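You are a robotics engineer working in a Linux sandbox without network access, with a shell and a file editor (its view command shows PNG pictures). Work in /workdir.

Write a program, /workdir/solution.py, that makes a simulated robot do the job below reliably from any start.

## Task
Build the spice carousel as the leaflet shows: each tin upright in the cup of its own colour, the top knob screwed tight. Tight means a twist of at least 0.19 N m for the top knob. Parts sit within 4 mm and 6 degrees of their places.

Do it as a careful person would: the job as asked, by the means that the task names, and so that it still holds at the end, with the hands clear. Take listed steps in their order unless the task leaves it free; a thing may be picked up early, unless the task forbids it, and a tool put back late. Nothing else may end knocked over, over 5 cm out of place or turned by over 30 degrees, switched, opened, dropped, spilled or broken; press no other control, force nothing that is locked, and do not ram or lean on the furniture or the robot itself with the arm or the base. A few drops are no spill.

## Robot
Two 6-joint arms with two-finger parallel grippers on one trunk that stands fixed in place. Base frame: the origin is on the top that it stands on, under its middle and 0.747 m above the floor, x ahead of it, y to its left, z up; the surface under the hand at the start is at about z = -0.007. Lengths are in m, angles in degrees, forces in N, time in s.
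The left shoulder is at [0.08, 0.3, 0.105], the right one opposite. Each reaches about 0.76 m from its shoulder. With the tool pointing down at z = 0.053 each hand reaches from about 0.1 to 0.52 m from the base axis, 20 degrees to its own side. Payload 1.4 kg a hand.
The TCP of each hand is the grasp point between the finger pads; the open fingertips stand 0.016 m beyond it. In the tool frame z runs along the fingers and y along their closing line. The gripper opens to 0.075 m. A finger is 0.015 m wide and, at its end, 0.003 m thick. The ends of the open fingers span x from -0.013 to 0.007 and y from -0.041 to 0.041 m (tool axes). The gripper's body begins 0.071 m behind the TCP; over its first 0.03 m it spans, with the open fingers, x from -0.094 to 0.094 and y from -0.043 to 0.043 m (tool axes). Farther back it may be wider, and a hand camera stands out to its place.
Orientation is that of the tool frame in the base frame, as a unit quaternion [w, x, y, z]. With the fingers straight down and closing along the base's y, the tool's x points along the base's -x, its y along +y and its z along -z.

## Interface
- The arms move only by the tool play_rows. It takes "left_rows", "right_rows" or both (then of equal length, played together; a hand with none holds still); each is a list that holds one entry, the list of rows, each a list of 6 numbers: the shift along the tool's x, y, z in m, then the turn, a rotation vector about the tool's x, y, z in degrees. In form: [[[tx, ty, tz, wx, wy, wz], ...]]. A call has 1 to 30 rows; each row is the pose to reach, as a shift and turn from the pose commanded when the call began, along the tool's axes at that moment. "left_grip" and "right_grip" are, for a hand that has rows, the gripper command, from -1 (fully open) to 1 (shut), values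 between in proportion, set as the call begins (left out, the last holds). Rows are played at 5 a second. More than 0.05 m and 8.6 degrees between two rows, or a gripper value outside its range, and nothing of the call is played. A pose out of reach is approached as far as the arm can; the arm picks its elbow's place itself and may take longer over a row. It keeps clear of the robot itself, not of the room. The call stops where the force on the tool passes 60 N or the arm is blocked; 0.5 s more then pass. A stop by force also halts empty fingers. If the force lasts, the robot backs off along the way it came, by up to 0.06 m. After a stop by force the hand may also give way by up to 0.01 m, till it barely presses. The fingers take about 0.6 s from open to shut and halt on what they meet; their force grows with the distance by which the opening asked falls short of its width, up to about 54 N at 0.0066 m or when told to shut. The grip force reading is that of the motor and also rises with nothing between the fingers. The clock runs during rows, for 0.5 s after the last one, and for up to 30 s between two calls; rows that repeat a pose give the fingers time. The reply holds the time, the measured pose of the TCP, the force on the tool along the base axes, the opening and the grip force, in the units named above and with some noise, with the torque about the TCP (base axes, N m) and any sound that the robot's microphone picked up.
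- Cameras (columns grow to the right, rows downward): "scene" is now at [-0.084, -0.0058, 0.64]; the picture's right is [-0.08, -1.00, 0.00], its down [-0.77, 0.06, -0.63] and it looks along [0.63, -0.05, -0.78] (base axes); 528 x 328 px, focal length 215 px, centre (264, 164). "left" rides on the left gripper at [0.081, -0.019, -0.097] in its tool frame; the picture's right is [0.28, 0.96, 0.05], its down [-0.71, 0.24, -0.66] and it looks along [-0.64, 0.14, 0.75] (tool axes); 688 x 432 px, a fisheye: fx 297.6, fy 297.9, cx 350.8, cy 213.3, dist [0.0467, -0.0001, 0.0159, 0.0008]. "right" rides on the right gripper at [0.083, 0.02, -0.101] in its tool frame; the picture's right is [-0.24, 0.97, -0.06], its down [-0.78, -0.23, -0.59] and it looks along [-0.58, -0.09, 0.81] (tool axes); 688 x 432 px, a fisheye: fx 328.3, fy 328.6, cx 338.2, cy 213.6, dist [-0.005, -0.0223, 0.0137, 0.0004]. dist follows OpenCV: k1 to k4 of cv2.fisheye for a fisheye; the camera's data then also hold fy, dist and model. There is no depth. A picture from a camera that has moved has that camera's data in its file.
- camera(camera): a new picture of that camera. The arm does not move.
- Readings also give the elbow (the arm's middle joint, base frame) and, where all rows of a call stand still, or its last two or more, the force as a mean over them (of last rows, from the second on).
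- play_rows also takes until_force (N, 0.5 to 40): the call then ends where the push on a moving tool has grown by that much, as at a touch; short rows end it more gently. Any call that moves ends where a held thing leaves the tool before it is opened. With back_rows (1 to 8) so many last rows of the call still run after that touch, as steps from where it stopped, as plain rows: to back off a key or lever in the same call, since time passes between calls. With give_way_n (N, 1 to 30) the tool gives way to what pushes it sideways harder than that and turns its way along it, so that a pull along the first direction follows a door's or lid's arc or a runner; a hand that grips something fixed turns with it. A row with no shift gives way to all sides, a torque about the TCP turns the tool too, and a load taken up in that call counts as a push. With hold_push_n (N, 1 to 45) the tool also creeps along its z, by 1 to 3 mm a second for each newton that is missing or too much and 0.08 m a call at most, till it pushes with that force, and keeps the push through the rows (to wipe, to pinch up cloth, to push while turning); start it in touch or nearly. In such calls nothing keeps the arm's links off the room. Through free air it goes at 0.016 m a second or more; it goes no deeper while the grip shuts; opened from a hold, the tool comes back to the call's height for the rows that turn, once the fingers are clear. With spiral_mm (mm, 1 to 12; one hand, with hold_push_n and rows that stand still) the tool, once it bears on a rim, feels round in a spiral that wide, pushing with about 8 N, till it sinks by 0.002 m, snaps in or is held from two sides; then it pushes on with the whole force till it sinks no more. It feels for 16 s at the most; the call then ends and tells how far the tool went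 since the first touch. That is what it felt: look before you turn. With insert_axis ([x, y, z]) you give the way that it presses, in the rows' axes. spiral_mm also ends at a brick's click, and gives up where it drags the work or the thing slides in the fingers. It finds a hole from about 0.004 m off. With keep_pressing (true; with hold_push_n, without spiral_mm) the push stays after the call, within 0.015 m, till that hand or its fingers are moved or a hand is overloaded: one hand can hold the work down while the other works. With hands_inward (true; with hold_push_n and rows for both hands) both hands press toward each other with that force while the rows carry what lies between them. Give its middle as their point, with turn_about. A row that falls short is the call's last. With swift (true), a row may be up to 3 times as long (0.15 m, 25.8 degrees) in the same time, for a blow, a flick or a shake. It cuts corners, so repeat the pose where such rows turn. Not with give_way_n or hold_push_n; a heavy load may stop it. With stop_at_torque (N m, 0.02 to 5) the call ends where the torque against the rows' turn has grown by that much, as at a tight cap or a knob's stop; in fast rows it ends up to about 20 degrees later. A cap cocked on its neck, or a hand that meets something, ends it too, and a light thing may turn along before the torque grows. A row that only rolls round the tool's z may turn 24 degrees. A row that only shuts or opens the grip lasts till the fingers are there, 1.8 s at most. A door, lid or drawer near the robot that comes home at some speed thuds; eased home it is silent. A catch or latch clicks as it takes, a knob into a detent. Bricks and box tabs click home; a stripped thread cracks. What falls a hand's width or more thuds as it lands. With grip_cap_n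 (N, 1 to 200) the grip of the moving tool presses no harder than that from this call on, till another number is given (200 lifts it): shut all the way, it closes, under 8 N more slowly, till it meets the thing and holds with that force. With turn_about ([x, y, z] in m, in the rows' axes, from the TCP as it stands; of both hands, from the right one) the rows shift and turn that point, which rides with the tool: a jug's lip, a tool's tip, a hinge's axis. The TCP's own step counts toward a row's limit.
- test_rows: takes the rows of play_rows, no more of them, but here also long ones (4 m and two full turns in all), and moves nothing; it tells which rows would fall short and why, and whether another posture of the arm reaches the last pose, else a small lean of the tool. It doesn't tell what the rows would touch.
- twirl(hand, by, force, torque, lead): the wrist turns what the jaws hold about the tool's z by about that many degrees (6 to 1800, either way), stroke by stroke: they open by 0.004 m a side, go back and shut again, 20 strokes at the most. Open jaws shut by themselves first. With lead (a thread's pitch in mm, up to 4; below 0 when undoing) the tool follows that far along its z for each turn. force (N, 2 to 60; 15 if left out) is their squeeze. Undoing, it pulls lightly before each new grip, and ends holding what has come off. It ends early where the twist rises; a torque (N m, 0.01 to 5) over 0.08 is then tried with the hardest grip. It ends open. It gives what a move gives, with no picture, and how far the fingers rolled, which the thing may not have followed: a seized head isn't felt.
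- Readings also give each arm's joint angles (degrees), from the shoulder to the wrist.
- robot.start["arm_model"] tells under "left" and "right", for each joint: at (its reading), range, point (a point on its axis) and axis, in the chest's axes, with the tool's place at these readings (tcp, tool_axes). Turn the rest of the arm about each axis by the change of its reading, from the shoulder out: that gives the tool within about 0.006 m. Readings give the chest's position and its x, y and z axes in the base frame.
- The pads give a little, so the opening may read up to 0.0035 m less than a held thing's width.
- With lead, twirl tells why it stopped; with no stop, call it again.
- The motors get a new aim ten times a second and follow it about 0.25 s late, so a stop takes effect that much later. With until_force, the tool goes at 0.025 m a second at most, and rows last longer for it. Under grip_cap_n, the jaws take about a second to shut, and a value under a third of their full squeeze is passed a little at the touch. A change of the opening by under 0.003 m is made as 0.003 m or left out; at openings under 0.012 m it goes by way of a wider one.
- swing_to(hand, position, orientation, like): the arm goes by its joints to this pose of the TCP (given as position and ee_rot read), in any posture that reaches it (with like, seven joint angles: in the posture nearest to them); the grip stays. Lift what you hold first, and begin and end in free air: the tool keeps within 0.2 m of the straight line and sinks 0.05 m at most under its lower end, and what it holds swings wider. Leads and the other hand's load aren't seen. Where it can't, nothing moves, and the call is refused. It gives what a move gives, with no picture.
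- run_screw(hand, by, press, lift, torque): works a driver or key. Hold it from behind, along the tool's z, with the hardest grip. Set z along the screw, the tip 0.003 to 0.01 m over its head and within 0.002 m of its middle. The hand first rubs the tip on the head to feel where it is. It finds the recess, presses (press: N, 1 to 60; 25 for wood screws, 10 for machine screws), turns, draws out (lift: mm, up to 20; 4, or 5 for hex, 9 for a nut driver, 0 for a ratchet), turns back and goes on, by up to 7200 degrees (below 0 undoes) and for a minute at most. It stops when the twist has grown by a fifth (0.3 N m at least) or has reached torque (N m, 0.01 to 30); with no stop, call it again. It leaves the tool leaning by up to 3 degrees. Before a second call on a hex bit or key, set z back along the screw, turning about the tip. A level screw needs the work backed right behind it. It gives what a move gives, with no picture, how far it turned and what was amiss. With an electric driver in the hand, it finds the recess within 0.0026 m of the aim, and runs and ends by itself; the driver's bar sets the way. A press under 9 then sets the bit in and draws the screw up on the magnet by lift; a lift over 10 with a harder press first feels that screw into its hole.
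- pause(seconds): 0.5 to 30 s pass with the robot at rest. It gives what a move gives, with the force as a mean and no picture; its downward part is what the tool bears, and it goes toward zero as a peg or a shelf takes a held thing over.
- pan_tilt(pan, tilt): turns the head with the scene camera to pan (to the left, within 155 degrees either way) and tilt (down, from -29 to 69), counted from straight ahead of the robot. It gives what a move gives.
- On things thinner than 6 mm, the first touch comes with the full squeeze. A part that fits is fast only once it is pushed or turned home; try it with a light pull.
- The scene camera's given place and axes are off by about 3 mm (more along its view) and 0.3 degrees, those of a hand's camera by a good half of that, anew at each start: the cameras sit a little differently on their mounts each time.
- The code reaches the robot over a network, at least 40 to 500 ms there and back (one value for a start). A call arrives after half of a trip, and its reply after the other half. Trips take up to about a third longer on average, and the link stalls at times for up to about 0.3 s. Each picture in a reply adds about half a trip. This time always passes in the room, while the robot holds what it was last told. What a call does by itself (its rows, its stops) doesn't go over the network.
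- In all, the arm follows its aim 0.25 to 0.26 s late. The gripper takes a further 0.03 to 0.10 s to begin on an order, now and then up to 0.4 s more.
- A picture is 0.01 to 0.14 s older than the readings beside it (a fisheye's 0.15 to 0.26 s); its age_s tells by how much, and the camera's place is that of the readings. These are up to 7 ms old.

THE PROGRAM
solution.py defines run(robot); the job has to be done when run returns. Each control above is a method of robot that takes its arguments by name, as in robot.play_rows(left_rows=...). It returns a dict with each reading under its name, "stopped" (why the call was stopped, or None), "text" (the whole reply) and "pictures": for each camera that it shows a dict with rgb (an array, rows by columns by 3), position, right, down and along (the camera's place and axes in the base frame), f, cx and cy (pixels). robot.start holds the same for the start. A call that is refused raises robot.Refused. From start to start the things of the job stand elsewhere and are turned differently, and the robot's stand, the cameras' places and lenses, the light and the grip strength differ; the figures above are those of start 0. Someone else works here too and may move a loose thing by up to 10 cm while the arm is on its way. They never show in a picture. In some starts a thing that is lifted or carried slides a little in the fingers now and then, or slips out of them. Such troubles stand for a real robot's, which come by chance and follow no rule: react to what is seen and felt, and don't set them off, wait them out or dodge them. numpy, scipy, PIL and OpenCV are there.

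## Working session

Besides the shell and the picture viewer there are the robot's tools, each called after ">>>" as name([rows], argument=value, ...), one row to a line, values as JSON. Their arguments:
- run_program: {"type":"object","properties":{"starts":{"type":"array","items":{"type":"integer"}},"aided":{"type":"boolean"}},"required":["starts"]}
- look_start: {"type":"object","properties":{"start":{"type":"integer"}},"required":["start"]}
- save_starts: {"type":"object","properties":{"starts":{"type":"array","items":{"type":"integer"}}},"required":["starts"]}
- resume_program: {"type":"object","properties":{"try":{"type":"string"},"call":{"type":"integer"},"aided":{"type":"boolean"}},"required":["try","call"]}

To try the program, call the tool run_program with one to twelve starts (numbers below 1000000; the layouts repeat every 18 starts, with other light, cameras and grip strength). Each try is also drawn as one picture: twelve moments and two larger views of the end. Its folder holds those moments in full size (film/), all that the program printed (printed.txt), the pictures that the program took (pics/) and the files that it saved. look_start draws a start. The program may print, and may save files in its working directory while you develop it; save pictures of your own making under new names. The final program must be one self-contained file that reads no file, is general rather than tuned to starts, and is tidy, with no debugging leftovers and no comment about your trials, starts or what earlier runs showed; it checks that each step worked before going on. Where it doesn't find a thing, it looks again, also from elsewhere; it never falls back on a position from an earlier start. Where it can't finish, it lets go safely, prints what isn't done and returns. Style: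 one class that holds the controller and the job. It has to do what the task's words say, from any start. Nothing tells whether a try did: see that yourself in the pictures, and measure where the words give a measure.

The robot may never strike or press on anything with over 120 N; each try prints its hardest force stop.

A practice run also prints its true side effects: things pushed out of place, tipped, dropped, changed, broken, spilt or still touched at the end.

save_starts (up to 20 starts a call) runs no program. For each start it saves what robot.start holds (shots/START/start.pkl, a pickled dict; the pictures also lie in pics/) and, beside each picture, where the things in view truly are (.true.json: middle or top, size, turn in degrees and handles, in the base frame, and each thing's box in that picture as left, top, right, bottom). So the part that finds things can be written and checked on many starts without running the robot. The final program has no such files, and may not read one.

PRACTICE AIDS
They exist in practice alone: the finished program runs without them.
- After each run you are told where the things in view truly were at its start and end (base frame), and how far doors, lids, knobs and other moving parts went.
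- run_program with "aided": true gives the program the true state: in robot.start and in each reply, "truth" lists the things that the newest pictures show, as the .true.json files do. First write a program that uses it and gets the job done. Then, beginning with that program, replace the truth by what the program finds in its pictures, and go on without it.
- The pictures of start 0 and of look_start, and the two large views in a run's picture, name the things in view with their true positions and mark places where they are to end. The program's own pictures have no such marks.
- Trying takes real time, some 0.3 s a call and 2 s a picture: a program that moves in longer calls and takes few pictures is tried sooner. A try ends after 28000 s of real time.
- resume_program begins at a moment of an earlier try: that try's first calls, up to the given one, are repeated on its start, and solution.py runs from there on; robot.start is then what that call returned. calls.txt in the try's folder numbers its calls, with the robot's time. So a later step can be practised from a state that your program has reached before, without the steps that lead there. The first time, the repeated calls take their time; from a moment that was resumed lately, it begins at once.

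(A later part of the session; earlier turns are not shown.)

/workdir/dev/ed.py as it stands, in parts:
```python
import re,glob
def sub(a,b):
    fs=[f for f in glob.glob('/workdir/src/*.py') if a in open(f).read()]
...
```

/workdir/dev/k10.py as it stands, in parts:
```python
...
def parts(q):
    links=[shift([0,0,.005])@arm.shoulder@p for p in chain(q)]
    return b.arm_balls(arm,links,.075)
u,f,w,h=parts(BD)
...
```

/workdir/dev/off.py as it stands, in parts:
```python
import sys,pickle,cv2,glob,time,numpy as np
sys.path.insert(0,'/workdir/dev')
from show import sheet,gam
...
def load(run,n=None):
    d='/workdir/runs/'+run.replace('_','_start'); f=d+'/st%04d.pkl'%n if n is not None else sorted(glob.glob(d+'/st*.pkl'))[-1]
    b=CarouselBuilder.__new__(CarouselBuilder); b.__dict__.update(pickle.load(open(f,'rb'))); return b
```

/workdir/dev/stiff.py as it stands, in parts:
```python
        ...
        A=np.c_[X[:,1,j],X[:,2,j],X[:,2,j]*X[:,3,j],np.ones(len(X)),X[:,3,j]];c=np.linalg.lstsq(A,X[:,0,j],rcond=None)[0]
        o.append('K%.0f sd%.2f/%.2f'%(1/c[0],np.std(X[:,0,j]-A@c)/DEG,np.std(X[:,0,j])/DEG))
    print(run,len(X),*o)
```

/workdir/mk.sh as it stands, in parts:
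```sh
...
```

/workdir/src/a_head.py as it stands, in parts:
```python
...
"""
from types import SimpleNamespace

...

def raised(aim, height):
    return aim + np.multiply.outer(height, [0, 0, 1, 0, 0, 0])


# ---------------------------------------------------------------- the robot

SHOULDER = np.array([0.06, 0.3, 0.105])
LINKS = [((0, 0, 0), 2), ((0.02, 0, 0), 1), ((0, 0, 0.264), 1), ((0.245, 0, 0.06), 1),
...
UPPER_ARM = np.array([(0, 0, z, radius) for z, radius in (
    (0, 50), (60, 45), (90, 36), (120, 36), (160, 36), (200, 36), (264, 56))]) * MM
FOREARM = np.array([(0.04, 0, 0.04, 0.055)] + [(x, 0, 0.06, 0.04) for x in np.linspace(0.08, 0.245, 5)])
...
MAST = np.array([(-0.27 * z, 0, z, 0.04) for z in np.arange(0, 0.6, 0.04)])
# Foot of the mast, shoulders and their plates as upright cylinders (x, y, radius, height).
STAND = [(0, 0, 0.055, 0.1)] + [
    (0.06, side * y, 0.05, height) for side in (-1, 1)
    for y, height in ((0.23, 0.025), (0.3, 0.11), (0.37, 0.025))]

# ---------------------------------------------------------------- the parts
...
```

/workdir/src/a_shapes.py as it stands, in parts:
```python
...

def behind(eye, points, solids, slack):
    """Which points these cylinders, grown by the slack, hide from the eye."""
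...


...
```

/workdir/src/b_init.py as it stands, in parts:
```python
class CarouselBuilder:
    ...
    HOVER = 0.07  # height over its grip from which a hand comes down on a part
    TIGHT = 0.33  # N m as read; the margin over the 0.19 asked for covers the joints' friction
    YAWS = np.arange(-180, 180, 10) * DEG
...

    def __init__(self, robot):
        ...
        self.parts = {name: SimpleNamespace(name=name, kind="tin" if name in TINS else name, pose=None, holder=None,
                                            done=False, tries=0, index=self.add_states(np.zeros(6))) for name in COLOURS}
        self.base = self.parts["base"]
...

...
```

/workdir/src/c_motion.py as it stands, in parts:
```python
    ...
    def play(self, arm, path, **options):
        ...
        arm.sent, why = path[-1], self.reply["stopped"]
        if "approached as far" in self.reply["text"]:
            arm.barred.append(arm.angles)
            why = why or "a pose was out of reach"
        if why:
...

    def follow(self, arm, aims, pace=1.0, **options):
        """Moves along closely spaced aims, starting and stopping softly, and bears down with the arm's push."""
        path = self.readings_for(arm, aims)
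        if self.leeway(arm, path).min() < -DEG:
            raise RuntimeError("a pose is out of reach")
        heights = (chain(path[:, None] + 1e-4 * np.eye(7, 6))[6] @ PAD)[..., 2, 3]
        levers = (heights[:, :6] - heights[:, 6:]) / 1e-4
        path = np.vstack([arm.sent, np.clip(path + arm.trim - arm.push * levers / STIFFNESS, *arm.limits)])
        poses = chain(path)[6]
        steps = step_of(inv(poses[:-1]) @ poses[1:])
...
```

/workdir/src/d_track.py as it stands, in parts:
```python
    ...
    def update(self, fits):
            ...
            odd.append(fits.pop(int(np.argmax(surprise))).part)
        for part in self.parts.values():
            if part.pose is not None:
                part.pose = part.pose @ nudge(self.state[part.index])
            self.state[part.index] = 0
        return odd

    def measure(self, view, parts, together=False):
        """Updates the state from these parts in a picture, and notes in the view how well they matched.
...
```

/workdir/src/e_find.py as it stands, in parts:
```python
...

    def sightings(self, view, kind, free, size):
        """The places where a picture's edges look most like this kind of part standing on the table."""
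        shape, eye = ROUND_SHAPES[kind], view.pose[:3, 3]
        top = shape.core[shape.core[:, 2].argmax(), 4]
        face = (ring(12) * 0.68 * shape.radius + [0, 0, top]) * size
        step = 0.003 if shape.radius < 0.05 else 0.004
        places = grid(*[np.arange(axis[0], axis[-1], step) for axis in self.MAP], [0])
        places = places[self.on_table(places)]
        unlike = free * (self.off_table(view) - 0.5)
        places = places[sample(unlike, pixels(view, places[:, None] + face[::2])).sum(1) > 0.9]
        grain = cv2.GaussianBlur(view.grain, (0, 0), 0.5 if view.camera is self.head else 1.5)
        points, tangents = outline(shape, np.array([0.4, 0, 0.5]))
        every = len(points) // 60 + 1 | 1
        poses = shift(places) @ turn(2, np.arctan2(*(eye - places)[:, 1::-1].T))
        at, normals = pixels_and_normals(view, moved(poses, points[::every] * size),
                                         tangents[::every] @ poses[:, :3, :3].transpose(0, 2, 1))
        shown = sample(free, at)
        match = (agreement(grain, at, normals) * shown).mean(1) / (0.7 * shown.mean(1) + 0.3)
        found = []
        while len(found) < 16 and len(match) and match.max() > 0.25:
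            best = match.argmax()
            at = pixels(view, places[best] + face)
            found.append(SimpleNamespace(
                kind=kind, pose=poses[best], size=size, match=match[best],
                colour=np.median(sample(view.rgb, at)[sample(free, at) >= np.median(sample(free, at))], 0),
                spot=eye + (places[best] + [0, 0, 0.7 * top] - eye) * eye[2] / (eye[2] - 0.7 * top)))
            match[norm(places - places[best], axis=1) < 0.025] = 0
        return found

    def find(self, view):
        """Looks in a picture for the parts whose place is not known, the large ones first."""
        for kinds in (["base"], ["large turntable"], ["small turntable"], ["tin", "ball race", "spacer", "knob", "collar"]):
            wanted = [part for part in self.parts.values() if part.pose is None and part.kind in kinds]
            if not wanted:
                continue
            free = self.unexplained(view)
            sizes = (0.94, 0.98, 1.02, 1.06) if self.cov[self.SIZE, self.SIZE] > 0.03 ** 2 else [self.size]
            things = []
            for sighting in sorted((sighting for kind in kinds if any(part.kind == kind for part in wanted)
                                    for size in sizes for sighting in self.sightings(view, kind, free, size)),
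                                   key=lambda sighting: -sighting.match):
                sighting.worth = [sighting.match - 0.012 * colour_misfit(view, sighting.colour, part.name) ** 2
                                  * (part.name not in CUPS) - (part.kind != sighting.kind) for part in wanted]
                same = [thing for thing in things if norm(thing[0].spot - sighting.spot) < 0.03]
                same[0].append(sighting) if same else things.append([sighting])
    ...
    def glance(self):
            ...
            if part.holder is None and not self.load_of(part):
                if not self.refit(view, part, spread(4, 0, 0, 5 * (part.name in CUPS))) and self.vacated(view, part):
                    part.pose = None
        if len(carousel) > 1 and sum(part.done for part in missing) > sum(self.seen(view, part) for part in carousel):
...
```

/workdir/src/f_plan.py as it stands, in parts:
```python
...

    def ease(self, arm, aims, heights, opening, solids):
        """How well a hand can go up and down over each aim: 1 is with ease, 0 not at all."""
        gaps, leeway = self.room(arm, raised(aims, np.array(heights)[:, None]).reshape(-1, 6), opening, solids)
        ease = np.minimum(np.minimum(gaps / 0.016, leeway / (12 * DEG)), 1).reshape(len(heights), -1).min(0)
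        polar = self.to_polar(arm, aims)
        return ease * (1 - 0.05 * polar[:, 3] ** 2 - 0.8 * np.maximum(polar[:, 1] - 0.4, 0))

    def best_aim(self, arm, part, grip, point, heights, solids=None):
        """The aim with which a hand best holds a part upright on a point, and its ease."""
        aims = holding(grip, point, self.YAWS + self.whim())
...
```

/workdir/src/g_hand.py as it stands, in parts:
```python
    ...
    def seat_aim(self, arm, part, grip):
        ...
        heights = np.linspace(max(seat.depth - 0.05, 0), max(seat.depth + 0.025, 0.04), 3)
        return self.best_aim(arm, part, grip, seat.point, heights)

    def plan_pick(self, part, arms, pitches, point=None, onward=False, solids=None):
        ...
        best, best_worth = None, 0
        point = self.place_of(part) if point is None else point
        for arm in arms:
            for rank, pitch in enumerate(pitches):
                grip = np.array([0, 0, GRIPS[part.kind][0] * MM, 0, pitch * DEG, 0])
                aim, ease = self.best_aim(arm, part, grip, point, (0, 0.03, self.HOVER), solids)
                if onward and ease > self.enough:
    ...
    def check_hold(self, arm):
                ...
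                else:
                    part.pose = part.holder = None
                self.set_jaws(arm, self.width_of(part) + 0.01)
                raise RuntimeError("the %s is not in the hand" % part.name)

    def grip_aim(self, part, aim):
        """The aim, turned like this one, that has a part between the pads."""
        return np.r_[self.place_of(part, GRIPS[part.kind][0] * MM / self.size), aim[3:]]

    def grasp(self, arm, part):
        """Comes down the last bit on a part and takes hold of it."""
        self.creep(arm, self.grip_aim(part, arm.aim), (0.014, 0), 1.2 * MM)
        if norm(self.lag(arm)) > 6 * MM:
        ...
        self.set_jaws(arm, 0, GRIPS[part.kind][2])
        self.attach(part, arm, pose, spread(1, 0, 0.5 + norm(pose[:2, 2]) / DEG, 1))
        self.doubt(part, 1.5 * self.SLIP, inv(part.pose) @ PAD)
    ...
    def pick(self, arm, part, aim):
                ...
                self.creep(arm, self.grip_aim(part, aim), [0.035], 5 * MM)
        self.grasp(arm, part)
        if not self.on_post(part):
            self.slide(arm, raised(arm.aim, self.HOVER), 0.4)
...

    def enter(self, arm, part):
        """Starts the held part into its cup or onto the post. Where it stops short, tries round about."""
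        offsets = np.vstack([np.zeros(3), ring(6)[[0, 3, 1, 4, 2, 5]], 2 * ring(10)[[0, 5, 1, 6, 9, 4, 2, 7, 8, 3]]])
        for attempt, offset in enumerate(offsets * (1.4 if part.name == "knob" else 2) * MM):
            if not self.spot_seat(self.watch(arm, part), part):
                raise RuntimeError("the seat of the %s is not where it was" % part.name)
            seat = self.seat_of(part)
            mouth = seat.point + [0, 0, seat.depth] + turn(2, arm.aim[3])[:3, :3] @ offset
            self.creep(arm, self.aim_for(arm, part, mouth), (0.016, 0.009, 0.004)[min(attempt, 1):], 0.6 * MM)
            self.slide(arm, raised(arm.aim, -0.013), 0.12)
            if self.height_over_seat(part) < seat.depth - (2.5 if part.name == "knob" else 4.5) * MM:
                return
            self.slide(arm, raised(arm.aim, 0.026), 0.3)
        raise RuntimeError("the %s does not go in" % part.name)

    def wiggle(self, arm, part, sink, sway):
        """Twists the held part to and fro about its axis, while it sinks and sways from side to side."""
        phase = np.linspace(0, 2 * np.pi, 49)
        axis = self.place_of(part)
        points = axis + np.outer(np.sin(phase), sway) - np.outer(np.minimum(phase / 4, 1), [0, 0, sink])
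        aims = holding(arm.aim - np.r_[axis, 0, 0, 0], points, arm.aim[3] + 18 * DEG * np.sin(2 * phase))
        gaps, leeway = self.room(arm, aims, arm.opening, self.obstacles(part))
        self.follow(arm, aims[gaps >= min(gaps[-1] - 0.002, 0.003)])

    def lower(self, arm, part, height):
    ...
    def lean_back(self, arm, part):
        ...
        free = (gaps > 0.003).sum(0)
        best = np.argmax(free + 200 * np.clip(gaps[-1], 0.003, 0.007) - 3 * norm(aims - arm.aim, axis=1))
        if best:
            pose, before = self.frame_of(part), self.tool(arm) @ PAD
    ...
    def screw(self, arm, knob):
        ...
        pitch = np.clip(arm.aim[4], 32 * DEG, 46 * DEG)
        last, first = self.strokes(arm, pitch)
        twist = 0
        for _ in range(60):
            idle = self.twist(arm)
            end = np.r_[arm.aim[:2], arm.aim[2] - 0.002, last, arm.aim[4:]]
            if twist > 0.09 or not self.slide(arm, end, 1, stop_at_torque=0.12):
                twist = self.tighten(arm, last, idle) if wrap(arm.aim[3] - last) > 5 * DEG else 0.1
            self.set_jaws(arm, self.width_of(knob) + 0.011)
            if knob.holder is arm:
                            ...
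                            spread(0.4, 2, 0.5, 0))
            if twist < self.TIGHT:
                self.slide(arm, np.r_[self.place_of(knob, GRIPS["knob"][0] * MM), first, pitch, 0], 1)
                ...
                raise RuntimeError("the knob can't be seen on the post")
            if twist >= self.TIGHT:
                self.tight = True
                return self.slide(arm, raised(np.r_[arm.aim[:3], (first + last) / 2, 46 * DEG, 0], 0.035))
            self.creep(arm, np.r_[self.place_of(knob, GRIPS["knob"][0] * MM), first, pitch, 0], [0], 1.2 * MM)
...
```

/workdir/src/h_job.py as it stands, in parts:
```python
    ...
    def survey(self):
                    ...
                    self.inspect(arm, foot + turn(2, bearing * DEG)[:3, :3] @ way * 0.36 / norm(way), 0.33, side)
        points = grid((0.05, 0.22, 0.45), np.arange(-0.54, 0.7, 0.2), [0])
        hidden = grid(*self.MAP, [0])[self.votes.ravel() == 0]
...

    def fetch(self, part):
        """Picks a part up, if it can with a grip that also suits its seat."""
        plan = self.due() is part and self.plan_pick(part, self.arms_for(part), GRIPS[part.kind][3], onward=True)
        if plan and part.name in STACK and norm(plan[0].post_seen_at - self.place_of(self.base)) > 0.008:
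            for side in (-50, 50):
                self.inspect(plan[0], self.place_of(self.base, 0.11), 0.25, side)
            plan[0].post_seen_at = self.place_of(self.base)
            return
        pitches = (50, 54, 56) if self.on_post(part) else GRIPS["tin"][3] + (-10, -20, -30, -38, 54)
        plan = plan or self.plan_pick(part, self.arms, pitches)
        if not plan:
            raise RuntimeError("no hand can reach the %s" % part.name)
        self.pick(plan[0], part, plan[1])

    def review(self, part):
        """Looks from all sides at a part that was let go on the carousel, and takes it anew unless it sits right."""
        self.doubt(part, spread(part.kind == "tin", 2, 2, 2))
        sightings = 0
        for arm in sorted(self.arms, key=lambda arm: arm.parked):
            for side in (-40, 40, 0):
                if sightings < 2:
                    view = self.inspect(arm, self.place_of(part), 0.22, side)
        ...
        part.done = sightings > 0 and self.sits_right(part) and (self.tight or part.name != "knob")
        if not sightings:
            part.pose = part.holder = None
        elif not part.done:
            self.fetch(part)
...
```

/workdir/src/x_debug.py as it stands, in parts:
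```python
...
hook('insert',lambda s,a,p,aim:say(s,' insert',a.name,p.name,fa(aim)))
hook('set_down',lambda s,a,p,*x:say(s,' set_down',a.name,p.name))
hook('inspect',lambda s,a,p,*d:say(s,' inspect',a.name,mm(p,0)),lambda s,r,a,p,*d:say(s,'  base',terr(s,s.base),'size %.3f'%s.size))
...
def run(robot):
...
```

```bash
cd /workdir && cp -r src /tmp/src_032 && cat > /tmp/e1.py <<'E'
import sys; sys.path.insert(0,'/workdir/dev')
from ed import *
sub('from types import','import re\nfrom types import')
fn('raised','''
def raised(aim, height):
    """An aim so much higher. Fingers that lean inward straighten on the way, which the wrist needs."""
    aim = aim + np.multiply.outer(height, [0, 0, 1, 0, 0, 0])
    aim[..., 4] *= np.exp(-4.0 * (aim[..., 4] < 0) * height)
    return aim
''')
sub('(0, 50), (60, 45), (90, 36)','(0, 47), (60, 42), (90, 36)')
sub('''# Foot of the mast, shoulders and their plates as upright cylinders (x, y, radius, height).
STAND = [(0, 0, 0.055, 0.1)] + [
    (0.06, side * y, 0.05, height) for side in (-1, 1)
    for y, height in ((0.23, 0.025), (0.3, 0.11), (0.37, 0.025))]
''','''# What the robot keeps its hands off: the mast, and the plates under the shoulders.
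BODY = np.vstack([MAST[:10], (0, 0, 0, 0.06)] + [(0.06, y, 0.025, 0.047) for y in (-0.372, -0.228, 0.228, 0.372)])
# Foot of the mast, shoulders and their plates as upright cylinders (x, y, radius, height).
STAND = [(0, 0, 0.055, 0.1)] + [
    (0.06, side * y, radius, height) for side in (-1, 1)
    for y, radius, height in ((0.23, 0.05, 0.025), (0.3, 0.044, 0.11), (0.37, 0.05, 0.025))]
''')
sub('''def behind(eye,''','''def stances(shape, size, fallen):
    """The poses in which a part rests on the origin: upright and, if it may have fallen, upside down or lying."""
    if not fallen or not 1.5 < shape.height / shape.radius < 4 or shape.height > 0.1:
        return [np.eye(4)]
    middle = shift([0, 0, -shape.height * size / 2])
    lying = shift([0, 0, shape.radius * size]) @ turn(2, np.arange(0, 360, 12) * DEG) @ turn(1, 90 * DEG) @ middle
    return [np.eye(4), inv(middle) @ turn(1, np.pi) @ middle, *lying]


def colour_patch(shape, eye, upright):
    """Points of a part that show its colour to an eye: on its top, or else high on its flank."""
    top = shape.core[shape.core[:, 2].argmax(), 4]
    if upright:
        return ring(12) * 0.68 * shape.radius + [0, 0, top]
    return moved(turn(2, np.arctan2(eye[1], eye[0])), ring(12)[:, ::-1] * 0.12 * top + [shape.radius, 0, 0.82 * top])


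def behind(eye,''')
sub('''    if not fallen or not 1.5 < shape.height / shape.radius < 4 or shape.height > 0.1:
        return [np.eye(4)]
    middle''','''    middle''')
sub('''def stances(shape, size, fallen):
    """The poses in which a part rests on the origin: upright and, if it may have fallen, upside down or lying."""''',
'''def stances(shape, size):
    """The poses in which a part can rest on the origin: upright, upside down, or lying any way round."""''')
sub('''done=False, tries=0, index=self.add_states(np.zeros(6))) for name in COLOURS}''','''done=False, tries=0, missed=[], index=self.add_states(np.zeros(6)))
                      for name in COLOURS}''')
# motion
sub('''        if "approached as far" in self.reply["text"]:
            arm.barred.append(arm.angles)
''','''        short = re.search(r"approached as far.*?row (\\d+)", self.reply["text"])
        if short:
            arm.barred.append(path[min(int(short[1]), len(path)) - 1])
''')
sub('''    def follow(self, arm, aims, pace=1.0, **options):
        """Moves along closely spaced aims, starting and stopping softly, and bears down with the arm's push."""
        path = self.readings_for(arm, aims)
        if self.leeway(arm, path).min() < -DEG:
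            raise RuntimeError("a pose is out of reach")
        heights = (chain(path[:, None] + 1e-4 * np.eye(7, 6))[6] @ PAD)[..., 2, 3]
        levers = (heights[:, :6] - heights[:, 6:]) / 1e-4
        path = np.vstack([arm.sent, np.clip(path + arm.trim - arm.push * levers / STIFFNESS, *arm.limits)])
''','''    def commands_for(self, arm, aims, push):
        """The commands that bring the soft joints to these aims while the pads bear down with a force."""
        path = self.readings_for(arm, aims)
        heights = (chain(path[:, None] + 1e-4 * np.eye(7, 6))[6] @ PAD)[..., 2, 3]
        levers = (heights[:, :6] - heights[:, 6:]) / 1e-4
        return np.clip(path + arm.trim - push * levers / STIFFNESS, *arm.limits)

    def follow(self, arm, aims, pace=1.0, **options):
        """Moves along closely spaced aims, starting and stopping softly."""
        if self.leeway(arm, self.readings_for(arm, aims)).min() < -DEG:
            raise RuntimeError("a pose is out of reach")
        path = np.vstack([arm.sent, self.commands_for(arm, aims, arm.push)])
''')
# track
fn('doubt','''
    def upright(self, part):
        return self.frame_of(part)[2, 2] > 0.7

    @staticmethod
    def lying(part):
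        return part.holder is None and abs(part.pose[2, 2]) < 0.7

    def forget(self, part):
        """Notes that a part is not where it was thought to be."""
        part.missed.append(self.place_of(part) * [1, 1, 0])
        part.pose = part.holder = None

    def doubt(self, part, deviations, about=np.eye(4)):
        """Notes that a part may have shifted and turned by these deviations, in a frame of its own."""
        if self.lying(part):
            deviations = deviations[[2, 0, 1, 5, 3, 4]] + np.array([0, 0, 0, 7, 2, 0]) * DEG
            about = shift([0, 0, SHAPES[part.kind].height / 2])
        self.cov[part.index, part.index] += adjoint(about) * deviations ** 2 @ adjoint(about).T
''')
fn('arm_balls','''
    def arm_balls(self, arm, links, opening, load=()):
        """Balls that fill the upper arm, the forearm, the wrist, and the hand with its load."""
        hand = np.vstack([hand_balls(opening, arm.mount[:3, 3])] + [
            np.insert(moved(part.pose, SHAPES[part.kind].shell * self.size), 3, 0, axis=1) for part in load])
        return [np.concatenate([moved(pose, balls[:, :3]), 0 * pose[..., None, 3, 3:] + balls[:, 3:]], -1)
                for pose, balls in ((links[1], UPPER_ARM), (links[2], FOREARM), (links[3], WRIST), (links[6], hand))]
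''')
# find
fn('sightings','''
    def sightings(self, view, kind, free, size):
        """The poses on the table in which this kind of part fits a picture's edges best."""
        shape, eye = ROUND_SHAPES[kind], view.pose[:3, 3]
        may_have_fallen = self.setbacks and kind in ("tin", "spacer", "knob")
        inside = colour_patch(shape, eye, True)[::2] * size * [1, 1, 0.4 if may_have_fallen else 1]
        step = 0.003 if shape.radius < 0.05 else 0.004
        places = grid(*[np.arange(axis[0], axis[-1], step) for axis in self.MAP], [0])
        places = places[self.on_table(places) & (norm(abs(places) - SHOULDER, axis=1) < 0.7)]
        unlike = free * (self.off_table(view) - 0.5)
        places = places[sample(unlike, pixels(view, places[:, None] + inside)).sum(1) > 0.9]
        grain = cv2.GaussianBlur(view.grain, (0, 0), 0.5 if view.camera is self.head else 1.5)
        facing = shift(places) @ turn(2, np.arctan2(*(eye - places)[:, 1::-1].T))
        for rank, stance in enumerate(stances(shape, size)[:None if may_have_fallen else 1]):
            poses, seen_from = facing @ stance, (inv(stance) @ [0.4, 0, 0.5, 1])[:3]
            points, tangents = outline(shape, seen_from)
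            every = len(points) // 60 + 1 | 1
            at, normals = pixels_and_normals(view, moved(poses, points[::every] * size),
                                             tangents[::every] @ poses[:, :3, :3].transpose(0, 2, 1))
            shown = sample(free, at)
            match = (agreement(grain, at, normals) * shown).mean(1) / (0.7 * shown.mean(1) + 0.3) - 0.04 * (rank > 0)
            for _ in range(4 if rank else 16):
                if match.max(initial=0) > 0.25:
                    best = match.argmax()
                    at = pixels(view, moved(poses[best], colour_patch(shape, seen_from, not rank) * size))
                    middle = places[best] + [0, 0, 0.7 * inside[0, 2]]
                    yield SimpleNamespace(
                        kind=kind, pose=poses[best], size=size, match=match[best],
                        colour=np.median(sample(view.rgb, at)[sample(free, at) >= np.median(sample(free, at))], 0),
                        spot=eye + (middle - eye) * eye[2] / (eye[2] - middle[2]))
                    match[norm(places - places[best], axis=1) < 0.025] = 0

    @staticmethod
    def worth_of(view, sighting, part):
        """How likely a sighting is this part: by outline and colour, and near but not at where it was missed."""
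        away = np.array([norm(sighting.pose[:2, 3] - place[:2]) for place in part.missed])
        return (sighting.match - (part.kind != sighting.kind)
                - 0.012 * colour_misfit(view, sighting.colour, part.name) ** 2 * (part.name not in CUPS)
                - (0.2 * away.min() + 0.05 * (away < 0.015).sum() if part.missed else 0))
''')
sub('''                sighting.worth = [sighting.match - 0.012 * colour_misfit(view, sighting.colour, part.name) ** 2
                                  * (part.name not in CUPS) - (part.kind != sighting.kind) for part in wanted]
''','''                sighting.worth = [self.worth_of(view, sighting, part) for part in wanted]
''')
sub('''and self.vacated(view, part):
                    part.pose = None''','''and self.vacated(view, part):
                    self.forget(part)''')
# plan
fn('room','''
    def own_room(self, arm, commands, opening, load=()):
        """For each command, the gap between the hand and the robot itself, or to what the robot has refused."""
        upper, _, _, hand = self.arm_balls(arm, [arm.shoulder @ pose for pose in chain(commands)], opening, load)
        gaps = [0.1 * norm((commands - barred)[:, 1:], axis=1) - 0.006 for barred in arm.barred]
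        for others in (upper, BODY[None]):
            apart = norm(hand[:, :, None, :3] - others[:, None, :, :3], axis=-1)
            gaps.append((apart - hand[..., 3:] - others[:, None, :, 3]).min((1, 2)) + 0.002)
        return np.nan_to_num(np.min(gaps, 0), nan=-1)

    def room(self, arm, aims, opening, solids, load=()):
        """For each aim, the least gap between the arm with its load and all else, and the joints' leeway."""
        angles = self.readings_for(arm, aims)
        leeway, gaps = self.leeway(arm, angles), np.full(len(aims), -1.0)
        reached = leeway > 0
        if not reached.any():
            return gaps, leeway
        upper, fore, wrist, hand = self.arm_balls(arm, self.links(arm, angles[reached]), opening, load)
        balls = np.concatenate([hand, wrist, fore, upper[:, 3:]], 1)
        out = np.hypot(balls[..., :1] - solids[:, 0], balls[..., 1:2] - solids[:, 1]) - solids[:, 2]
        up = np.maximum(balls[..., 2:3] - solids[:, 4], solids[:, 3] - balls[..., 2:3])
        gap = np.where((out > 0) & (up > 0), np.hypot(out, up), np.maximum(out, up)) - balls[..., 3:]
        straddled = norm(aims[reached, None, :2] - solids[:, :2], axis=-1) < 0.01
        gap[:, FINGER_BALLS] += straddled[:, None]
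        floor = balls[..., 2] - balls[..., 3]
        floor[:, FINGER_BALLS] += 0.015
        gap = np.min([gap.min(2), floor + 0.003, self.gap_to_leaflet(balls)], 0).min(1)
        gaps[reached] = np.minimum(gap, self.own_room(arm, angles[reached], opening, load))
        return gaps, leeway
''')
fn('ease','''
    def ease(self, arm, aims, heights, opening, solids):
        """How well a hand can go up and down over each aim: 1 is with ease, 0 not at all."""
        gaps, leeway = self.room(arm, raised(aims, np.array(heights)[:, None]).reshape(-1, 6), opening, solids)
        ease = np.minimum(np.minimum(gaps / 0.016, leeway / (12 * DEG)), 1).reshape(len(heights), -1).min(0)
        _, reach, _, yaw, pitch, _ = self.to_polar(arm, aims).T
        aside = (reach < 0.25) & (pitch > 25 * DEG)  # there the camera has more room beside the shoulder
        return ease * (1 - 0.05 * (abs(yaw) - aside) ** 2 - np.interp(reach, (0.18, 0.26, 0.4, 0.8), (0.12, 0, 0, 0.32)))
''')
fn('best_aim','''
    def yaw_along(self, part, pitch):
        """The yaw along a lying part from which this pitch is a step toward standing it up."""
        return np.arctan2(*-np.sign(pitch) * self.frame_of(part)[1::-1, 2])

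    def best_aim(self, arm, part, grips, point, heights, solids=None):
        """The aim with which a hand best holds a part on a point, and its ease. All grips must suit its yaw."""
        yaws = self.yaw_along(part, grips[0][4])[None] if self.lying(part) else self.YAWS + self.whim()
        aims = [holding(grip, point, yaws) for grip in grips]
        solids = self.obstacles(part) if solids is None else solids
        ease = np.min([self.ease(arm, each, heights, self.width_of(part) + self.SLACK, solids) for each in aims], 0)
        best = (ease + self.whim(len(yaws)) * (ease > self.enough)).argmax()
        return aims[0][best], ease[best]
''')
sub('return self.best_aim(arm, part, grip, seat.point, heights)','return self.best_aim(arm, part, [grip], seat.point, heights)')
sub('''        point = self.place_of(part) if point is None else point
        for arm in arms:
            for rank, pitch in enumerate(pitches):
                grip = np.array([0, 0, GRIPS[part.kind][0] * MM, 0, pitch * DEG, 0])
                aim, ease = self.best_aim(arm, part, grip, point,''','''        height = GRIPS[part.kind][0] * MM
        point = self.place_of(part, height / self.size) - [0, 0, height] if point is None else point
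        for arm in arms:
            for rank, pitch in enumerate(pitches):
                grip = np.array([0, 0, height, 0, pitch * DEG, 0])
                aim, ease = self.best_aim(arm, part, [grip], point,''')
sub('''                else:
                    part.pose = part.holder = None
                self.set_jaws''','''                else:
                    self.forget(part)
                self.set_jaws''')
fn('grip_aim','''
    def grip_aim(self, part, aim):
        """The aim, turned like this one, that has a part between the pads."""
        yaw = self.yaw_along(part, aim[4]) if self.lying(part) else aim[3]
        return np.r_[self.place_of(part, GRIPS[part.kind][0] * MM / self.size), yaw, aim[4:]]
''')
sub('''    def grasp(self, arm, part):''','''    def grasp(self, arm, part, aim):''')
sub('self.creep(arm, self.grip_aim(part, arm.aim), (0.014, 0), 1.2 * MM)','self.creep(arm, self.grip_aim(part, aim), (0.014, 0), 1.2 * MM)')
sub('0.5 + norm(pose[:2, 2]) / DEG, 1))','0.5 + min(norm(pose[:2, 2]) / DEG, 6), 1))')
sub('''                part.pose = part.holder = None
                raise RuntimeError("the %s is not where it was"''','''                self.forget(part)
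                raise RuntimeError("the %s is not where it was"''')
sub('''        self.grasp(arm, part)
        if not self.on_post''','''        self.grasp(arm, part, aim)
        if not self.on_post''')
sub('''                self.grasp(arm, part)
''','''                self.grasp(arm, part, arm.aim)
''')
fn('enter','''
    def enter(self, arm, part):
        """Starts the held part into its cup or onto the post. Where it stops short, feels round about."""
        offsets = np.vstack([np.zeros(3), ring(6)[[0, 3, 1, 4, 2, 5]], 2 * ring(10)[[0, 5, 1, 6, 9, 4, 2, 7, 8, 3]]])
        spiral = np.tile(ring(12), (4, 1)) * np.interp(range(48), (0, 44, 47), (1, 3.5, 0))[:, None] * MM
        depths = []
        for attempt, offset in enumerate(offsets * 2 * MM):
            if not self.spot_seat(self.watch(arm, part), part):
                raise RuntimeError("the seat of the %s is not where it was" % part.name)
            seat = self.seat_of(part)
            mouth = seat.point + [0, 0, seat.depth] + turn(2, arm.aim[3])[:3, :3] @ offset
            self.creep(arm, self.aim_for(arm, part, mouth), (0.016, 0.009, 0.004)[min(attempt, 1):], 0.6 * MM)
            self.slide(arm, raised(arm.aim, -0.013), 0.12)
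            if part.name == "knob" or self.height_over_seat(part) > seat.depth - 4.5 * MM:
                depths.append(seat.depth - self.height_over_seat(part))
                self.follow(arm, arm.aim + np.pad(spiral, ((0, 0), (0, 3))), 0.08)
            depths.append(seat.depth - self.height_over_seat(part))
            if depths[-1] > (min(2.5 * MM, min(depths) + 2.2 * MM) if part.name == "knob" else 4.5 * MM):
                return
            self.slide(arm, raised(arm.aim, 0.026), 0.3)
        raise RuntimeError("the %s does not go in" % part.name)
''')
sub('''        gaps, leeway = self.room(arm, aims, arm.opening, self.obstacles(part))
        self.follow(arm, aims[gaps >= min(gaps[-1] - 0.002, 0.003)])
''','''        gaps, _ = self.room(arm, aims, arm.opening, self.obstacles(part))
        aims = aims[gaps >= min(gaps[-1] - 0.002, 0.003)]
        gaps = self.own_room(arm, self.commands_for(arm, aims, arm.push), arm.opening)
        self.follow(arm, aims[gaps >= min(np.percentile(gaps, 60), 0.002)])
''')
fn('lower','''
    def press_on(self, arm, part, left, gain, stalls):
        """One step of lowering: gives way to the side, and sinks plainly or, under a push, with a wiggle."""
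        side = np.array(self.reply[arm.name + "_ft_force"][:2])
        arm.aim = arm.aim + np.r_[side / (norm(side) + 0.1) * np.clip(norm(side) - 3, 0, 1.5) * MM, 0, 0, 0, 0]
        stand = arm.aim, arm.trim, arm.push
        try:
            if arm.push:
                sink = np.clip(min(gain, left), 0, 0.012) + 3 * MM - self.lag(arm)[2]
                self.wiggle(arm, part, sink, ring(8)[3 * stalls % 8] * np.clip(stalls - 2, 0, 2) * 3.5 * MM)
            else:
                self.slide(arm, raised(arm.aim, -min(left + 2 * MM, 0.009, 0.012 - self.lag(arm)[2])), 0.25)
        except RuntimeError:
            self.check_hold(arm)
            arm.aim, arm.trim, arm.push = stand

    def lower(self, arm, part, height):
        """Lowers the held part to this height over its seat. Where it catches or sits tight, twists and pushes."""
        stalls = gain = 0
        left = self.height_over_seat(part) - height
        for _ in range(70):
            pressing_home = arm.push and not height and gain > MM
            if stalls > 8 or left < (-3 if pressing_home else 2.5) * MM:
                break
            self.press_on(arm, part, left, gain, stalls)
            gain = left - (self.height_over_seat(part) + self.FLEX * arm.push - height)
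            stalls = stalls + 1 if gain < MM else 0
            if gain < min(0.007 if arm.push else 0.005, left - 2.5 * MM):
                arm.push = min(arm.push + 3, 6 if part.kind == "tin" else 21)
            elif gain > 0.014:
                arm.push = max(arm.push - 3, 0)
            left -= gain
        if arm.push:
            arm.push, rebound = 0, self.FLEX * arm.push
            self.slide(arm, raised(arm.aim, self.lag(arm)[2] + rebound - 2 * MM))
        return stalls <= 8
''')
sub('''        best = np.argmax(free + 200 * np.clip(gaps[-1], 0.003, 0.007) - 3 * norm(aims - arm.aim, axis=1))
''','''        twisted = raised(aims, heights[::6, None, None] - heights[0]) + np.outer([-18, 18], np.eye(6)[3])[:, None] * DEG
        spare = self.own_room(arm, self.commands_for(arm, twisted.reshape(-1, 6), 12), arm.opening)
        spare = np.clip(spare, -0.03, 0.005).reshape(-1, len(aims)).mean(0)
        best = np.argmax(free + 200 * (np.clip(gaps[-1], 0.003, 0.007) + spare) - 3 * norm(aims - arm.aim, axis=1))
''')
fn('set_down','''
    def choose_spot(self, arm, part, grips):
        """A free spot and aim that suit these grips, if possible one from which the part can go straight to its seat."""
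        tried, choice = [], None
        for spot in self.free_spots(part):
            if len(tried) < 110 and norm(spot - arm.shoulder[:3, 3]) < 0.62 and all(
                    norm(spot - other) > 0.035 for other in tried):
                tried.append(spot)
                aim, ease = self.best_aim(arm, part, grips, spot, (0, 0.03, self.HOVER))
                if ease > self.enough:
                    if self.plan_pick(part, self.arms_for(part), GRIPS[part.kind][3], spot, onward=self.due() is part):
                        return spot, aim
                    choice = choice or (spot, aim)
        return choice

    def lay_down(self, arm, part, grip):
        """Lays a part that can't be stood up with this grip on its side, so that the next grip can do it."""
        way, height = np.sign(grip[4]), SHAPES[part.kind].radius * self.size
        choice = self.choose_spot(arm, part, [np.array([0, 0, height, 0, pitch, 0])
                                              for pitch in (grip[4] - way * 90 * DEG, (3 - 45 * way) * DEG)])
        if choice is None or abs(grip[4]) < 40 * DEG or part.kind not in ("tin", "spacer", "knob"):
            raise RuntimeError("there is no place to set the %s down" % part.name)
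        self.travel(arm, raised(choice[1], self.HOVER))
        self.creep(arm, choice[1], (0.03, 0.006), 3 * MM)
        self.slide(arm, raised(arm.aim, -0.009), 0.15)
        self.forget(part)
        self.let_go(arm, part)
        self.slide(arm, raised(arm.aim, 0.04))
        self.find(self.look(arm))

    def set_down(self, arm, part):
        """Stands the held part on a free spot."""
        grip = aim_of(inv(part.pose))
        choice = self.choose_spot(arm, part, [grip])
        if choice is None:
            return self.lay_down(arm, part, grip)
        spot, aim = choice
        self.travel(arm, raised(aim, self.HOVER))
        self.watch(arm, part)
        self.creep(arm, self.aim_for(arm, part, spot), (0.03, 0.006), 3 * MM)
        self.slide(arm, raised(arm.aim, -0.009), 0.15)
        self.attach(part, None, shift(spot) @ turn(2, np.arctan2(*self.frame_of(part)[1::-1, 0])), spread(2, 0, 0, 3))
        if not self.spot(self.let_go(arm, part), part, spread(6, 0, 0, 8)):
            self.forget(part)
        self.slide(arm, raised(arm.aim, 0.04))
''')
fn('tighten','''
    def tighten(self, arm, last):
        """Turns on by small steps, pressing the base onto the table, until the knob is tight, runs free or the
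        stroke ends. Tells whether it has come near its seat."""
        self.set_jaws(arm, 0, 45)
        twists, arm.push = [0.0], 10
        try:
            while wrap(arm.aim[3] - last) > 0 and not self.tight:
                self.slide(arm, arm.aim - [0, 0, 0, (0.6 if twists[-1] > 0.25 else 1.2) * DEG, 0, 0])
                twists.append(self.twist(arm))
                self.tight = twists[-1] > self.TIGHT or min(twists[-14:]) > 0.6 * self.TIGHT
                if len(twists) > 18 and np.mean(twists[-8:]) < 0.07:
                    return False
        finally:
            arm.push = 0
            self.slide(arm, arm.aim)
        return True
''')
sub('TIGHT = 0.33','TIGHT = 0.48')
sub('''        twist = 0
        for _ in range(60):
            idle = self.twist(arm)
''','''        near = False
        for _ in range(60):
''')
sub('''            if twist > 0.09 or not self.slide(arm, end, 1, stop_at_torque=0.12):
                twist = self.tighten(arm, last, idle) if wrap(arm.aim[3] - last) > 5 * DEG else 0.1
''','''            if near or not self.slide(arm, end, 1, stop_at_torque=0.12):
                near = self.tighten(arm, last)
''')
sub('if twist < self.TIGHT:','if not self.tight:')
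sub('''            if twist >= self.TIGHT:
                self.tight = True
''','''            if self.tight:
''')
sub('''        last, first = self.strokes(arm, pitch)
        near = False''','''        last, first = self.strokes(arm, pitch)
        near = self.tight = False''')
# job
sub('''        points = grid((0.05, 0.22, 0.45)''','''        for part in self.parts.values():
            for point in part.missed[:-3:-1]:
                for arm in sorted(self.arms, key=lambda arm: norm(point - arm.shoulder[:3, 3])):
                    for side in (-60, 60):
                        if part.pose is None:
                            self.inspect(arm, point, 0.3, side)
        points = grid((0.05, 0.22, 0.45)''')
fn('fetch','''
    def fetch(self, part):
        """Picks a part up, if it can with a grip that also suits its seat."""
        plan = self.due() is part and self.upright(part) and self.plan_pick(
            part, self.arms_for(part), GRIPS[part.kind][3], onward=True)
        if plan and part.name in STACK and norm(plan[0].post_seen_at - self.place_of(self.base)) > 0.008:
            for side in (-50, 50):
                self.inspect(plan[0], self.place_of(self.base, 0.11), 0.25, side)
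            plan[0].post_seen_at = self.place_of(self.base)
            return
        if self.on_post(part):
            plan = plan or self.plan_pick(part, self.arms, (50, 54, 56))
        elif not self.upright(part):
            plan = self.plan_pick(part, self.arms, (48, -42, 52, -48, 42, -36))
        plan = plan or self.plan_pick(part, self.arms, (12, 1, 22, 30, 38, 46, -10, -20, -30, -38, -46, 54))
        if not plan:
            if part.holder is None and self.setbacks % 5 == 4:
                self.forget(part)
            raise RuntimeError("no hand can reach the %s" % part.name)
        self.pick(plan[0], part, plan[1])
''')
sub('''        if not sightings:
            part.pose = part.holder = None
''','''        if not sightings or self.height_over_seat(part) < -6 * MM:
            self.forget(part)
''')
E
python /tmp/e1.py && sed -i "s/hook('twist'/hook('lay_down',lambda s,a,p,g:say(s,' lay_down',a.name,p.name,fa(g)))\nhook('forget',lambda s,p:say(s,' forget',p.name,mm(s.place_of(p),0)))\nhook('twist'/" src/x_debug.py && sed -i "s/CarouselBuilder.rise=lambda s:None/CarouselBuilder.rise=lambda s:None; [p.__dict__.setdefault('missed',[]) for p in s.parts.values()]/" src/x_debug.py && sed -i "s/b.__dict__.update(pickle.load(open(f,'rb'))); return b/b.__dict__.update(pickle.load(open(f,'rb'))); [p.__dict__.setdefault('missed',[]) for p in b.parts.values()]; return b/" dev/off.py && sh mk.sh "" && export OMP_NUM_THREADS=1 && (python dev/mock.py 0 0 > /tmp/m0 & python dev/mock.py 1 1 > /tmp/m1; wait; cat /tmp/m0 /tmp/m1 | cut -c1-330)
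```

```text
0 [38. 19.] 11s sim 1177 552 cumL22* ginL12* smaL12* ['']
1 [28. 17.] 11s sim 1206 543 garL12* ['']
2 [33. 16.] 12s sim 1228 553 turL12* spaR52>52:0 ginR12* ['']
3 [23. 17.] 12s sim 1213 533 balR44>56:0 papR22* spaR46>46:0 ['']
4 [30. 12.] 12s sim 1286 562 balR44>55:0 cinR12* sumR12* colL-10* ['']
5 [18.  9.] 11s sim 1198 539 spaR46>46:0 knoR12* ['']
6 [29. 18.] 11s sim 1180 533 knoR12* ['']
7 [23. 16.] 13s sim 1236 571 ginL12* colL1* knoR12* ['']
8 [32. 22.] 13s sim 1051 514 colL-10* ['']
9 [26. 21.] 11s sim 1138 545 knoL12* colR30* ['']
10 [17.  2.] 12s sim 1168 521 spaR46>46:0 smaR42>42:0 colR34 ['']
11 [27. 12.] 10s sim 1154 528 colR40 knoR12* ['']
12 [29. 13.] 11s sim 1257 560 balR44>56:0 colL12* spaR46>46:0 knoR22* ['']
13 [34. 19.] 10s sim 1093 503 smaL12* ['']
14 [28. 16.] 14s sim 1283 577 balR44>55:0 garL12* colL38* knoR22* ['']
15 [24. 35.] 10s sim 1015 485 ['']
16 [31. 18.] 9s sim 1115 511 knoR22* ['']
17 [17. 12.] 12s sim 1174 522 spaR46>46:0 colR34 knoR38 ['']
0 [31. 21.] 11s sim 1143 538 pepL12* ginL12* ['']
1 [34. 15.] 14s sim 1314 581 pepL22* colL12* sumR12* ['']
2 [25. 23.] 11s sim 1259 565 balR12* garR30* ['']
3 [25. 20.] 13s sim 1247 548 smaL12* papR22* spaR52>52:0 ['']
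4 [35. 10.] 12s sim 1393 581 balR44>55:0 cinR12* garR22* colL12* spaR46>46:0 colR40 knoR12* ['']
5 [12. 10.] 11s sim 1201 524 spaR46>46:0 colR34 knoR38 ['']
6 [27. 15.] 11s sim 1122 513 spaR46>46:0 colR40 ['']
7 [23. 21.] 22s sim 1256 580 colL12* sumR12* knoR12* ["@ pepper ['deliver', 'insert', 'travel', 'route', 'route'] [[12.0, 223.0, 113.0, -82.0, 38.0, 0.0]] [-39. 145. 216.   9.  38.  -0.]", 'there is no free way for the left hand']
8 [31. 17.] 12s sim 1102 513 ['']
9 [20. 16.] 12s sim 1247 553 spaR46>46:0 colR40 knoR22* ['']
10 [14. -7.] 11s sim 1175 527 oreR12* spaR46>46:0 smaR42>42:0 colR34 ['']
11 [31. 14.] 12s sim 1175 541 pepL12* cinR22* ['']
12 [29. 20.] 15s sim 1250 584 balR12* garL12* sumL12* smaL12* knoL22* ['']
13 [37. 16.] 12s sim 1131 521 pepL22* knoR12* ['']
14 [22. 19.] 14s sim 1238 567 balR44>55:0 spaL12* knoR12* ['']
15 [23. 39.] 10s sim 1033 488 ['']
16 [37. 25.] 11s sim 1168 538 oreL12* smaL12* cumR12* ['']
17 [23. 14.] 13s sim 1186 540 smaL12* spaR46>46:0 colR40 ['']
```

```bash
cd /workdir && python - <<'E'
import sys; sys.path.insert(0,'/workdir/dev')
from ed import *
sub('np.mean(twists[-8:]) < 0.07','np.mean(twists[-8:]) < 0.003 * len(twists)')
E
grep -nE "STEP|Trying" runs/032_start64/out.txt | sed -n 9,22p; cat > dev/f1.py <<'E'
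from off import *
import copy
run=sys.argv[1]; name=sys.argv[2]; R=Replay(run.replace('_','_start')); a,z=int(sys.argv[3]),int(sys.argv[4])
sts=[int(f[-8:-4]) for f in sorted(glob.glob(R.d+'/st*.pkl'))]; ims=[]
for i in [c for c in R.cams if a<=c<=z]:
    b=load(run,max(s for s in sts if s<i)); p=b.parts[name]; p.pose=p.holder=None; b.setbacks=1
    v=R.view(b,i); b.measure(v,b.known()); t=time.time()
    S=sorted(b.sightings(v,p.kind,b.unexplained(v),b.size),key=lambda s:-b.worth_of(v,s,p))
    b.find(v); T=R.truth(i)[name]
    print(i,v.camera.name,'%.1fs'%(time.time()-t),[('%.2f/%.2f'%(s.match,b.worth_of(v,s,p)),round(s.pose[2,2]),round(np.arctan2(*s.pose[1::-1,2])/DEG)) for s in S[:3]],end=' ')
    print('none' if p.pose is None else ((b.place_of(p,SHAPES[p.kind].height/2)-[0,0,b.state[1]]-T['centre'])*1000).round(1),'' if p.pose is None else (round(np.arctan2(*p.pose[1::-1,2])/DEG),round(p.pose[2,2],2),round(v.match[name],2)),T['centre'],T['tilt'])
    u=pixels(v,np.array(T['centre'])).astype(int); im=np.pad(draw(b,v,4),((200,200),(200,200),(0,0)))
    if 0<u[0]<v.rgb.shape[1] and 0<u[1]<v.rgb.shape[0]: ims.append(im[u[1]*4+50:u[1]*4+350,u[0]*4+50:u[0]*4+350])
sheet(ims[:12],4)
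E
OMP_NUM_THREADS=1 python dev/f1.py 032_64 turmeric 276 330
```

```text
70: 136  316 STEP large turntable size 1.016 cpu 14
74: 150  340 STEP large turntable size 1.016 cpu 14
112:Trying again: a pose was out of reach
113: 198  426 STEP large turntable size 1.016 cpu 15
118: 206  438 STEP paprika size 1.016 cpu 16
122: 221  475 STEP paprika size 1.016 cpu 16
129: 235  498 STEP cinnamon size 1.016 cpu 16
133: 246  516 STEP cinnamon size 1.016 cpu 17
140: 262  544 STEP turmeric size 1.016 cpu 18
144: 274  567 STEP turmeric size 1.016 cpu 18
148:Trying again: stopped in row 9 (right hand): the held thing left the tool; the commanded pose is now the measured one
149: 276  571 STEP turmeric size 1.016 cpu 18
150:Trying again: the turmeric is not in the hand
151: 277  573 STEP turmeric size 1.016 cpu 18Traceback (most recent call last):
  File "/workdir/dev/f1.py", line 7, in <module>
    v=R.view(b,i); b.measure(v,b.known()); t=time.time()
  File "/workdir/dev/off.py", line 21, in view
    return b.picture({'scene':b.head,'left':b.left,'right':b.right}[c])
           ~~~~~~~~~^^^^^^^^^^^^^^^^^^^^^^^^^^^^^^^^^^^^^^^^^^^^^^^^^^^
  File "/tmp/sol.py", line 671, in picture
    picture = self.robot.camera(camera=camera.name)["pictures"][camera.name]
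              ^^^^^^^^^^
AttributeError: 'CarouselBuilder' object has no attribute 'robot'. Did you mean: 'root'?
```

```bash
cd /workdir && sed -i 's/b.setbacks=1/b.setbacks=1; b.robot=R/' dev/f1.py && OMP_NUM_THREADS=1 python dev/f1.py 032_64 turmeric 276 330
```

```text
281 scene 4.0s [('0.67/0.66', 0, 102), ('0.63/0.62', 0, 114), ('0.54/0.47', 0, -78)] [5.9 7.2 1.8] (105, np.float64(-0.01), np.float64(0.78)) [0.325, -0.382, 0.014] 90
283 scene 2.1s [('0.73/0.72', 0, 100), ('0.70/0.69', 0, 112), ('0.59/0.51', 0, -80)] [5.9 6.8 1.8] (106, np.float64(-0.0), np.float64(0.83)) [0.325, -0.382, 0.014] 90
285 scene 2.3s [('0.57/0.57', 0, 106), ('0.49/0.49', 0, 118), ('0.41/0.41', 0, 94)] [6.6 6.7 1.8] (104, np.float64(-0.0), np.float64(0.65)) [0.325, -0.382, 0.014] 90
289 scene 3.0s [('0.69/0.67', 0, 102), ('0.65/0.63', 0, 114), ('0.55/0.47', 0, -78)] [5.5 7.1 1.8] (105, np.float64(-0.0), np.float64(0.78)) [0.325, -0.382, 0.014] 90
291 right 2.6s [('0.51/0.49', 0, 111), ('0.48/0.46', 0, 99), ('0.42/0.37', 0, -81)] [5.6 6.7 1.7] (105, np.float64(0.01), np.float64(0.86)) [0.325, -0.382, 0.014] 90
295 scene 3.9s [('0.67/0.66', 0, 102), ('0.61/0.61', 0, 114), ('0.55/0.48', 0, -78)] [5.7 6.9 1.7] (103, np.float64(-0.01), np.float64(0.76)) [0.325, -0.382, 0.014] 90
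297 scene 2.1s [('0.71/0.70', 0, 100), ('0.69/0.68', 0, 112), ('0.52/0.51', 0, -78)] [5.7 6.9 1.7] (105, np.float64(-0.0), np.float64(0.83)) [0.325, -0.382, 0.014] 90
299 scene 2.4s [('0.60/0.59', 0, 106), ('0.50/0.49', 0, 118), ('0.47/0.46', 0, 94)] [5.7 6.6 1.8] (105, np.float64(-0.0), np.float64(0.68)) [0.325, -0.382, 0.014] 90
302 scene 4.6s [('0.69/0.68', 0, 102), ('0.65/0.64', 0, 114), ('0.55/0.47', 0, -78)] [5.8 7.  1.8] (106, np.float64(-0.0), np.float64(0.79)) [0.325, -0.382, 0.014] 90
304 left 2.5s [('0.27/0.06', 0, -88), ('0.28/0.05', -1, -95), ('0.35/-0.02', 0, 78)] none  [0.325, -0.382, 0.014] 90
308 scene 2.9s [('0.70/0.69', 0, 102), ('0.66/0.65', 0, 114), ('0.55/0.47', 0, -78)] [5.6 6.8 1.7] (105, np.float64(-0.01), np.float64(0.8)) [0.325, -0.382, 0.014] 90
310 right 2.7s [('0.64/0.61', 0, 108), ('0.54/0.47', 0, -72), ('0.39/0.37', 0, 95)] [5.7 6.6 1.7] (105, np.float64(0.01), np.float64(0.91)) [0.325, -0.382, 0.014] 90
314 scene 3.9s [('0.65/0.65', 0, 102), ('0.62/0.61', 0, 114), ('0.45/0.45', 0, 126)] [5.9 6.7 1.7] (106, np.float64(-0.01), np.float64(0.75)) [0.325, -0.382, 0.014] 90
316 scene 2.0s [('0.68/0.68', 0, 100), ('0.67/0.66', 0, 112), ('0.49/0.49', 0, -78)] [5.7 6.6 1.7] (105, np.float64(-0.01), np.float64(0.81)) [0.325, -0.382, 0.014] 90
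318 scene 2.3s [('0.60/0.59', 0, 107), ('0.49/0.48', 0, 118), ('0.46/0.45', 0, 94)] [5.9 7.8 1.7] (105, np.float64(-0.0), np.float64(0.69)) [0.325, -0.382, 0.014] 90
321 scene 3.8s [('0.64/0.63', 0, 102), ('0.62/0.60', 0, 114), ('0.48/0.47', 0, 90)] [5.2 7.  1.7] (105, np.float64(-0.0), np.float64(0.76)) [0.325, -0.382, 0.014] 90
323 left 2.2s [('0.27/0.03', -1, -95), ('0.36/0.01', 0, 78), ('0.31/-0.05', 0, -102)] none  [0.325, -0.382, 0.014] 90
326 scene 3.5s [('0.65/0.63', 0, 102), ('0.62/0.60', 0, 114), ('0.55/0.46', 0, -78)] [5.2 7.  1.7] (105, np.float64(-0.0), np.float64(0.76)) [0.325, -0.382, 0.014] 90
328 left 6.7s [('0.31/0.25', 1, 0), ('0.32/0.24', 0, -35), ('0.32/0.23', 0, 145)] none  [0.325, -0.382, 0.014] 90
```

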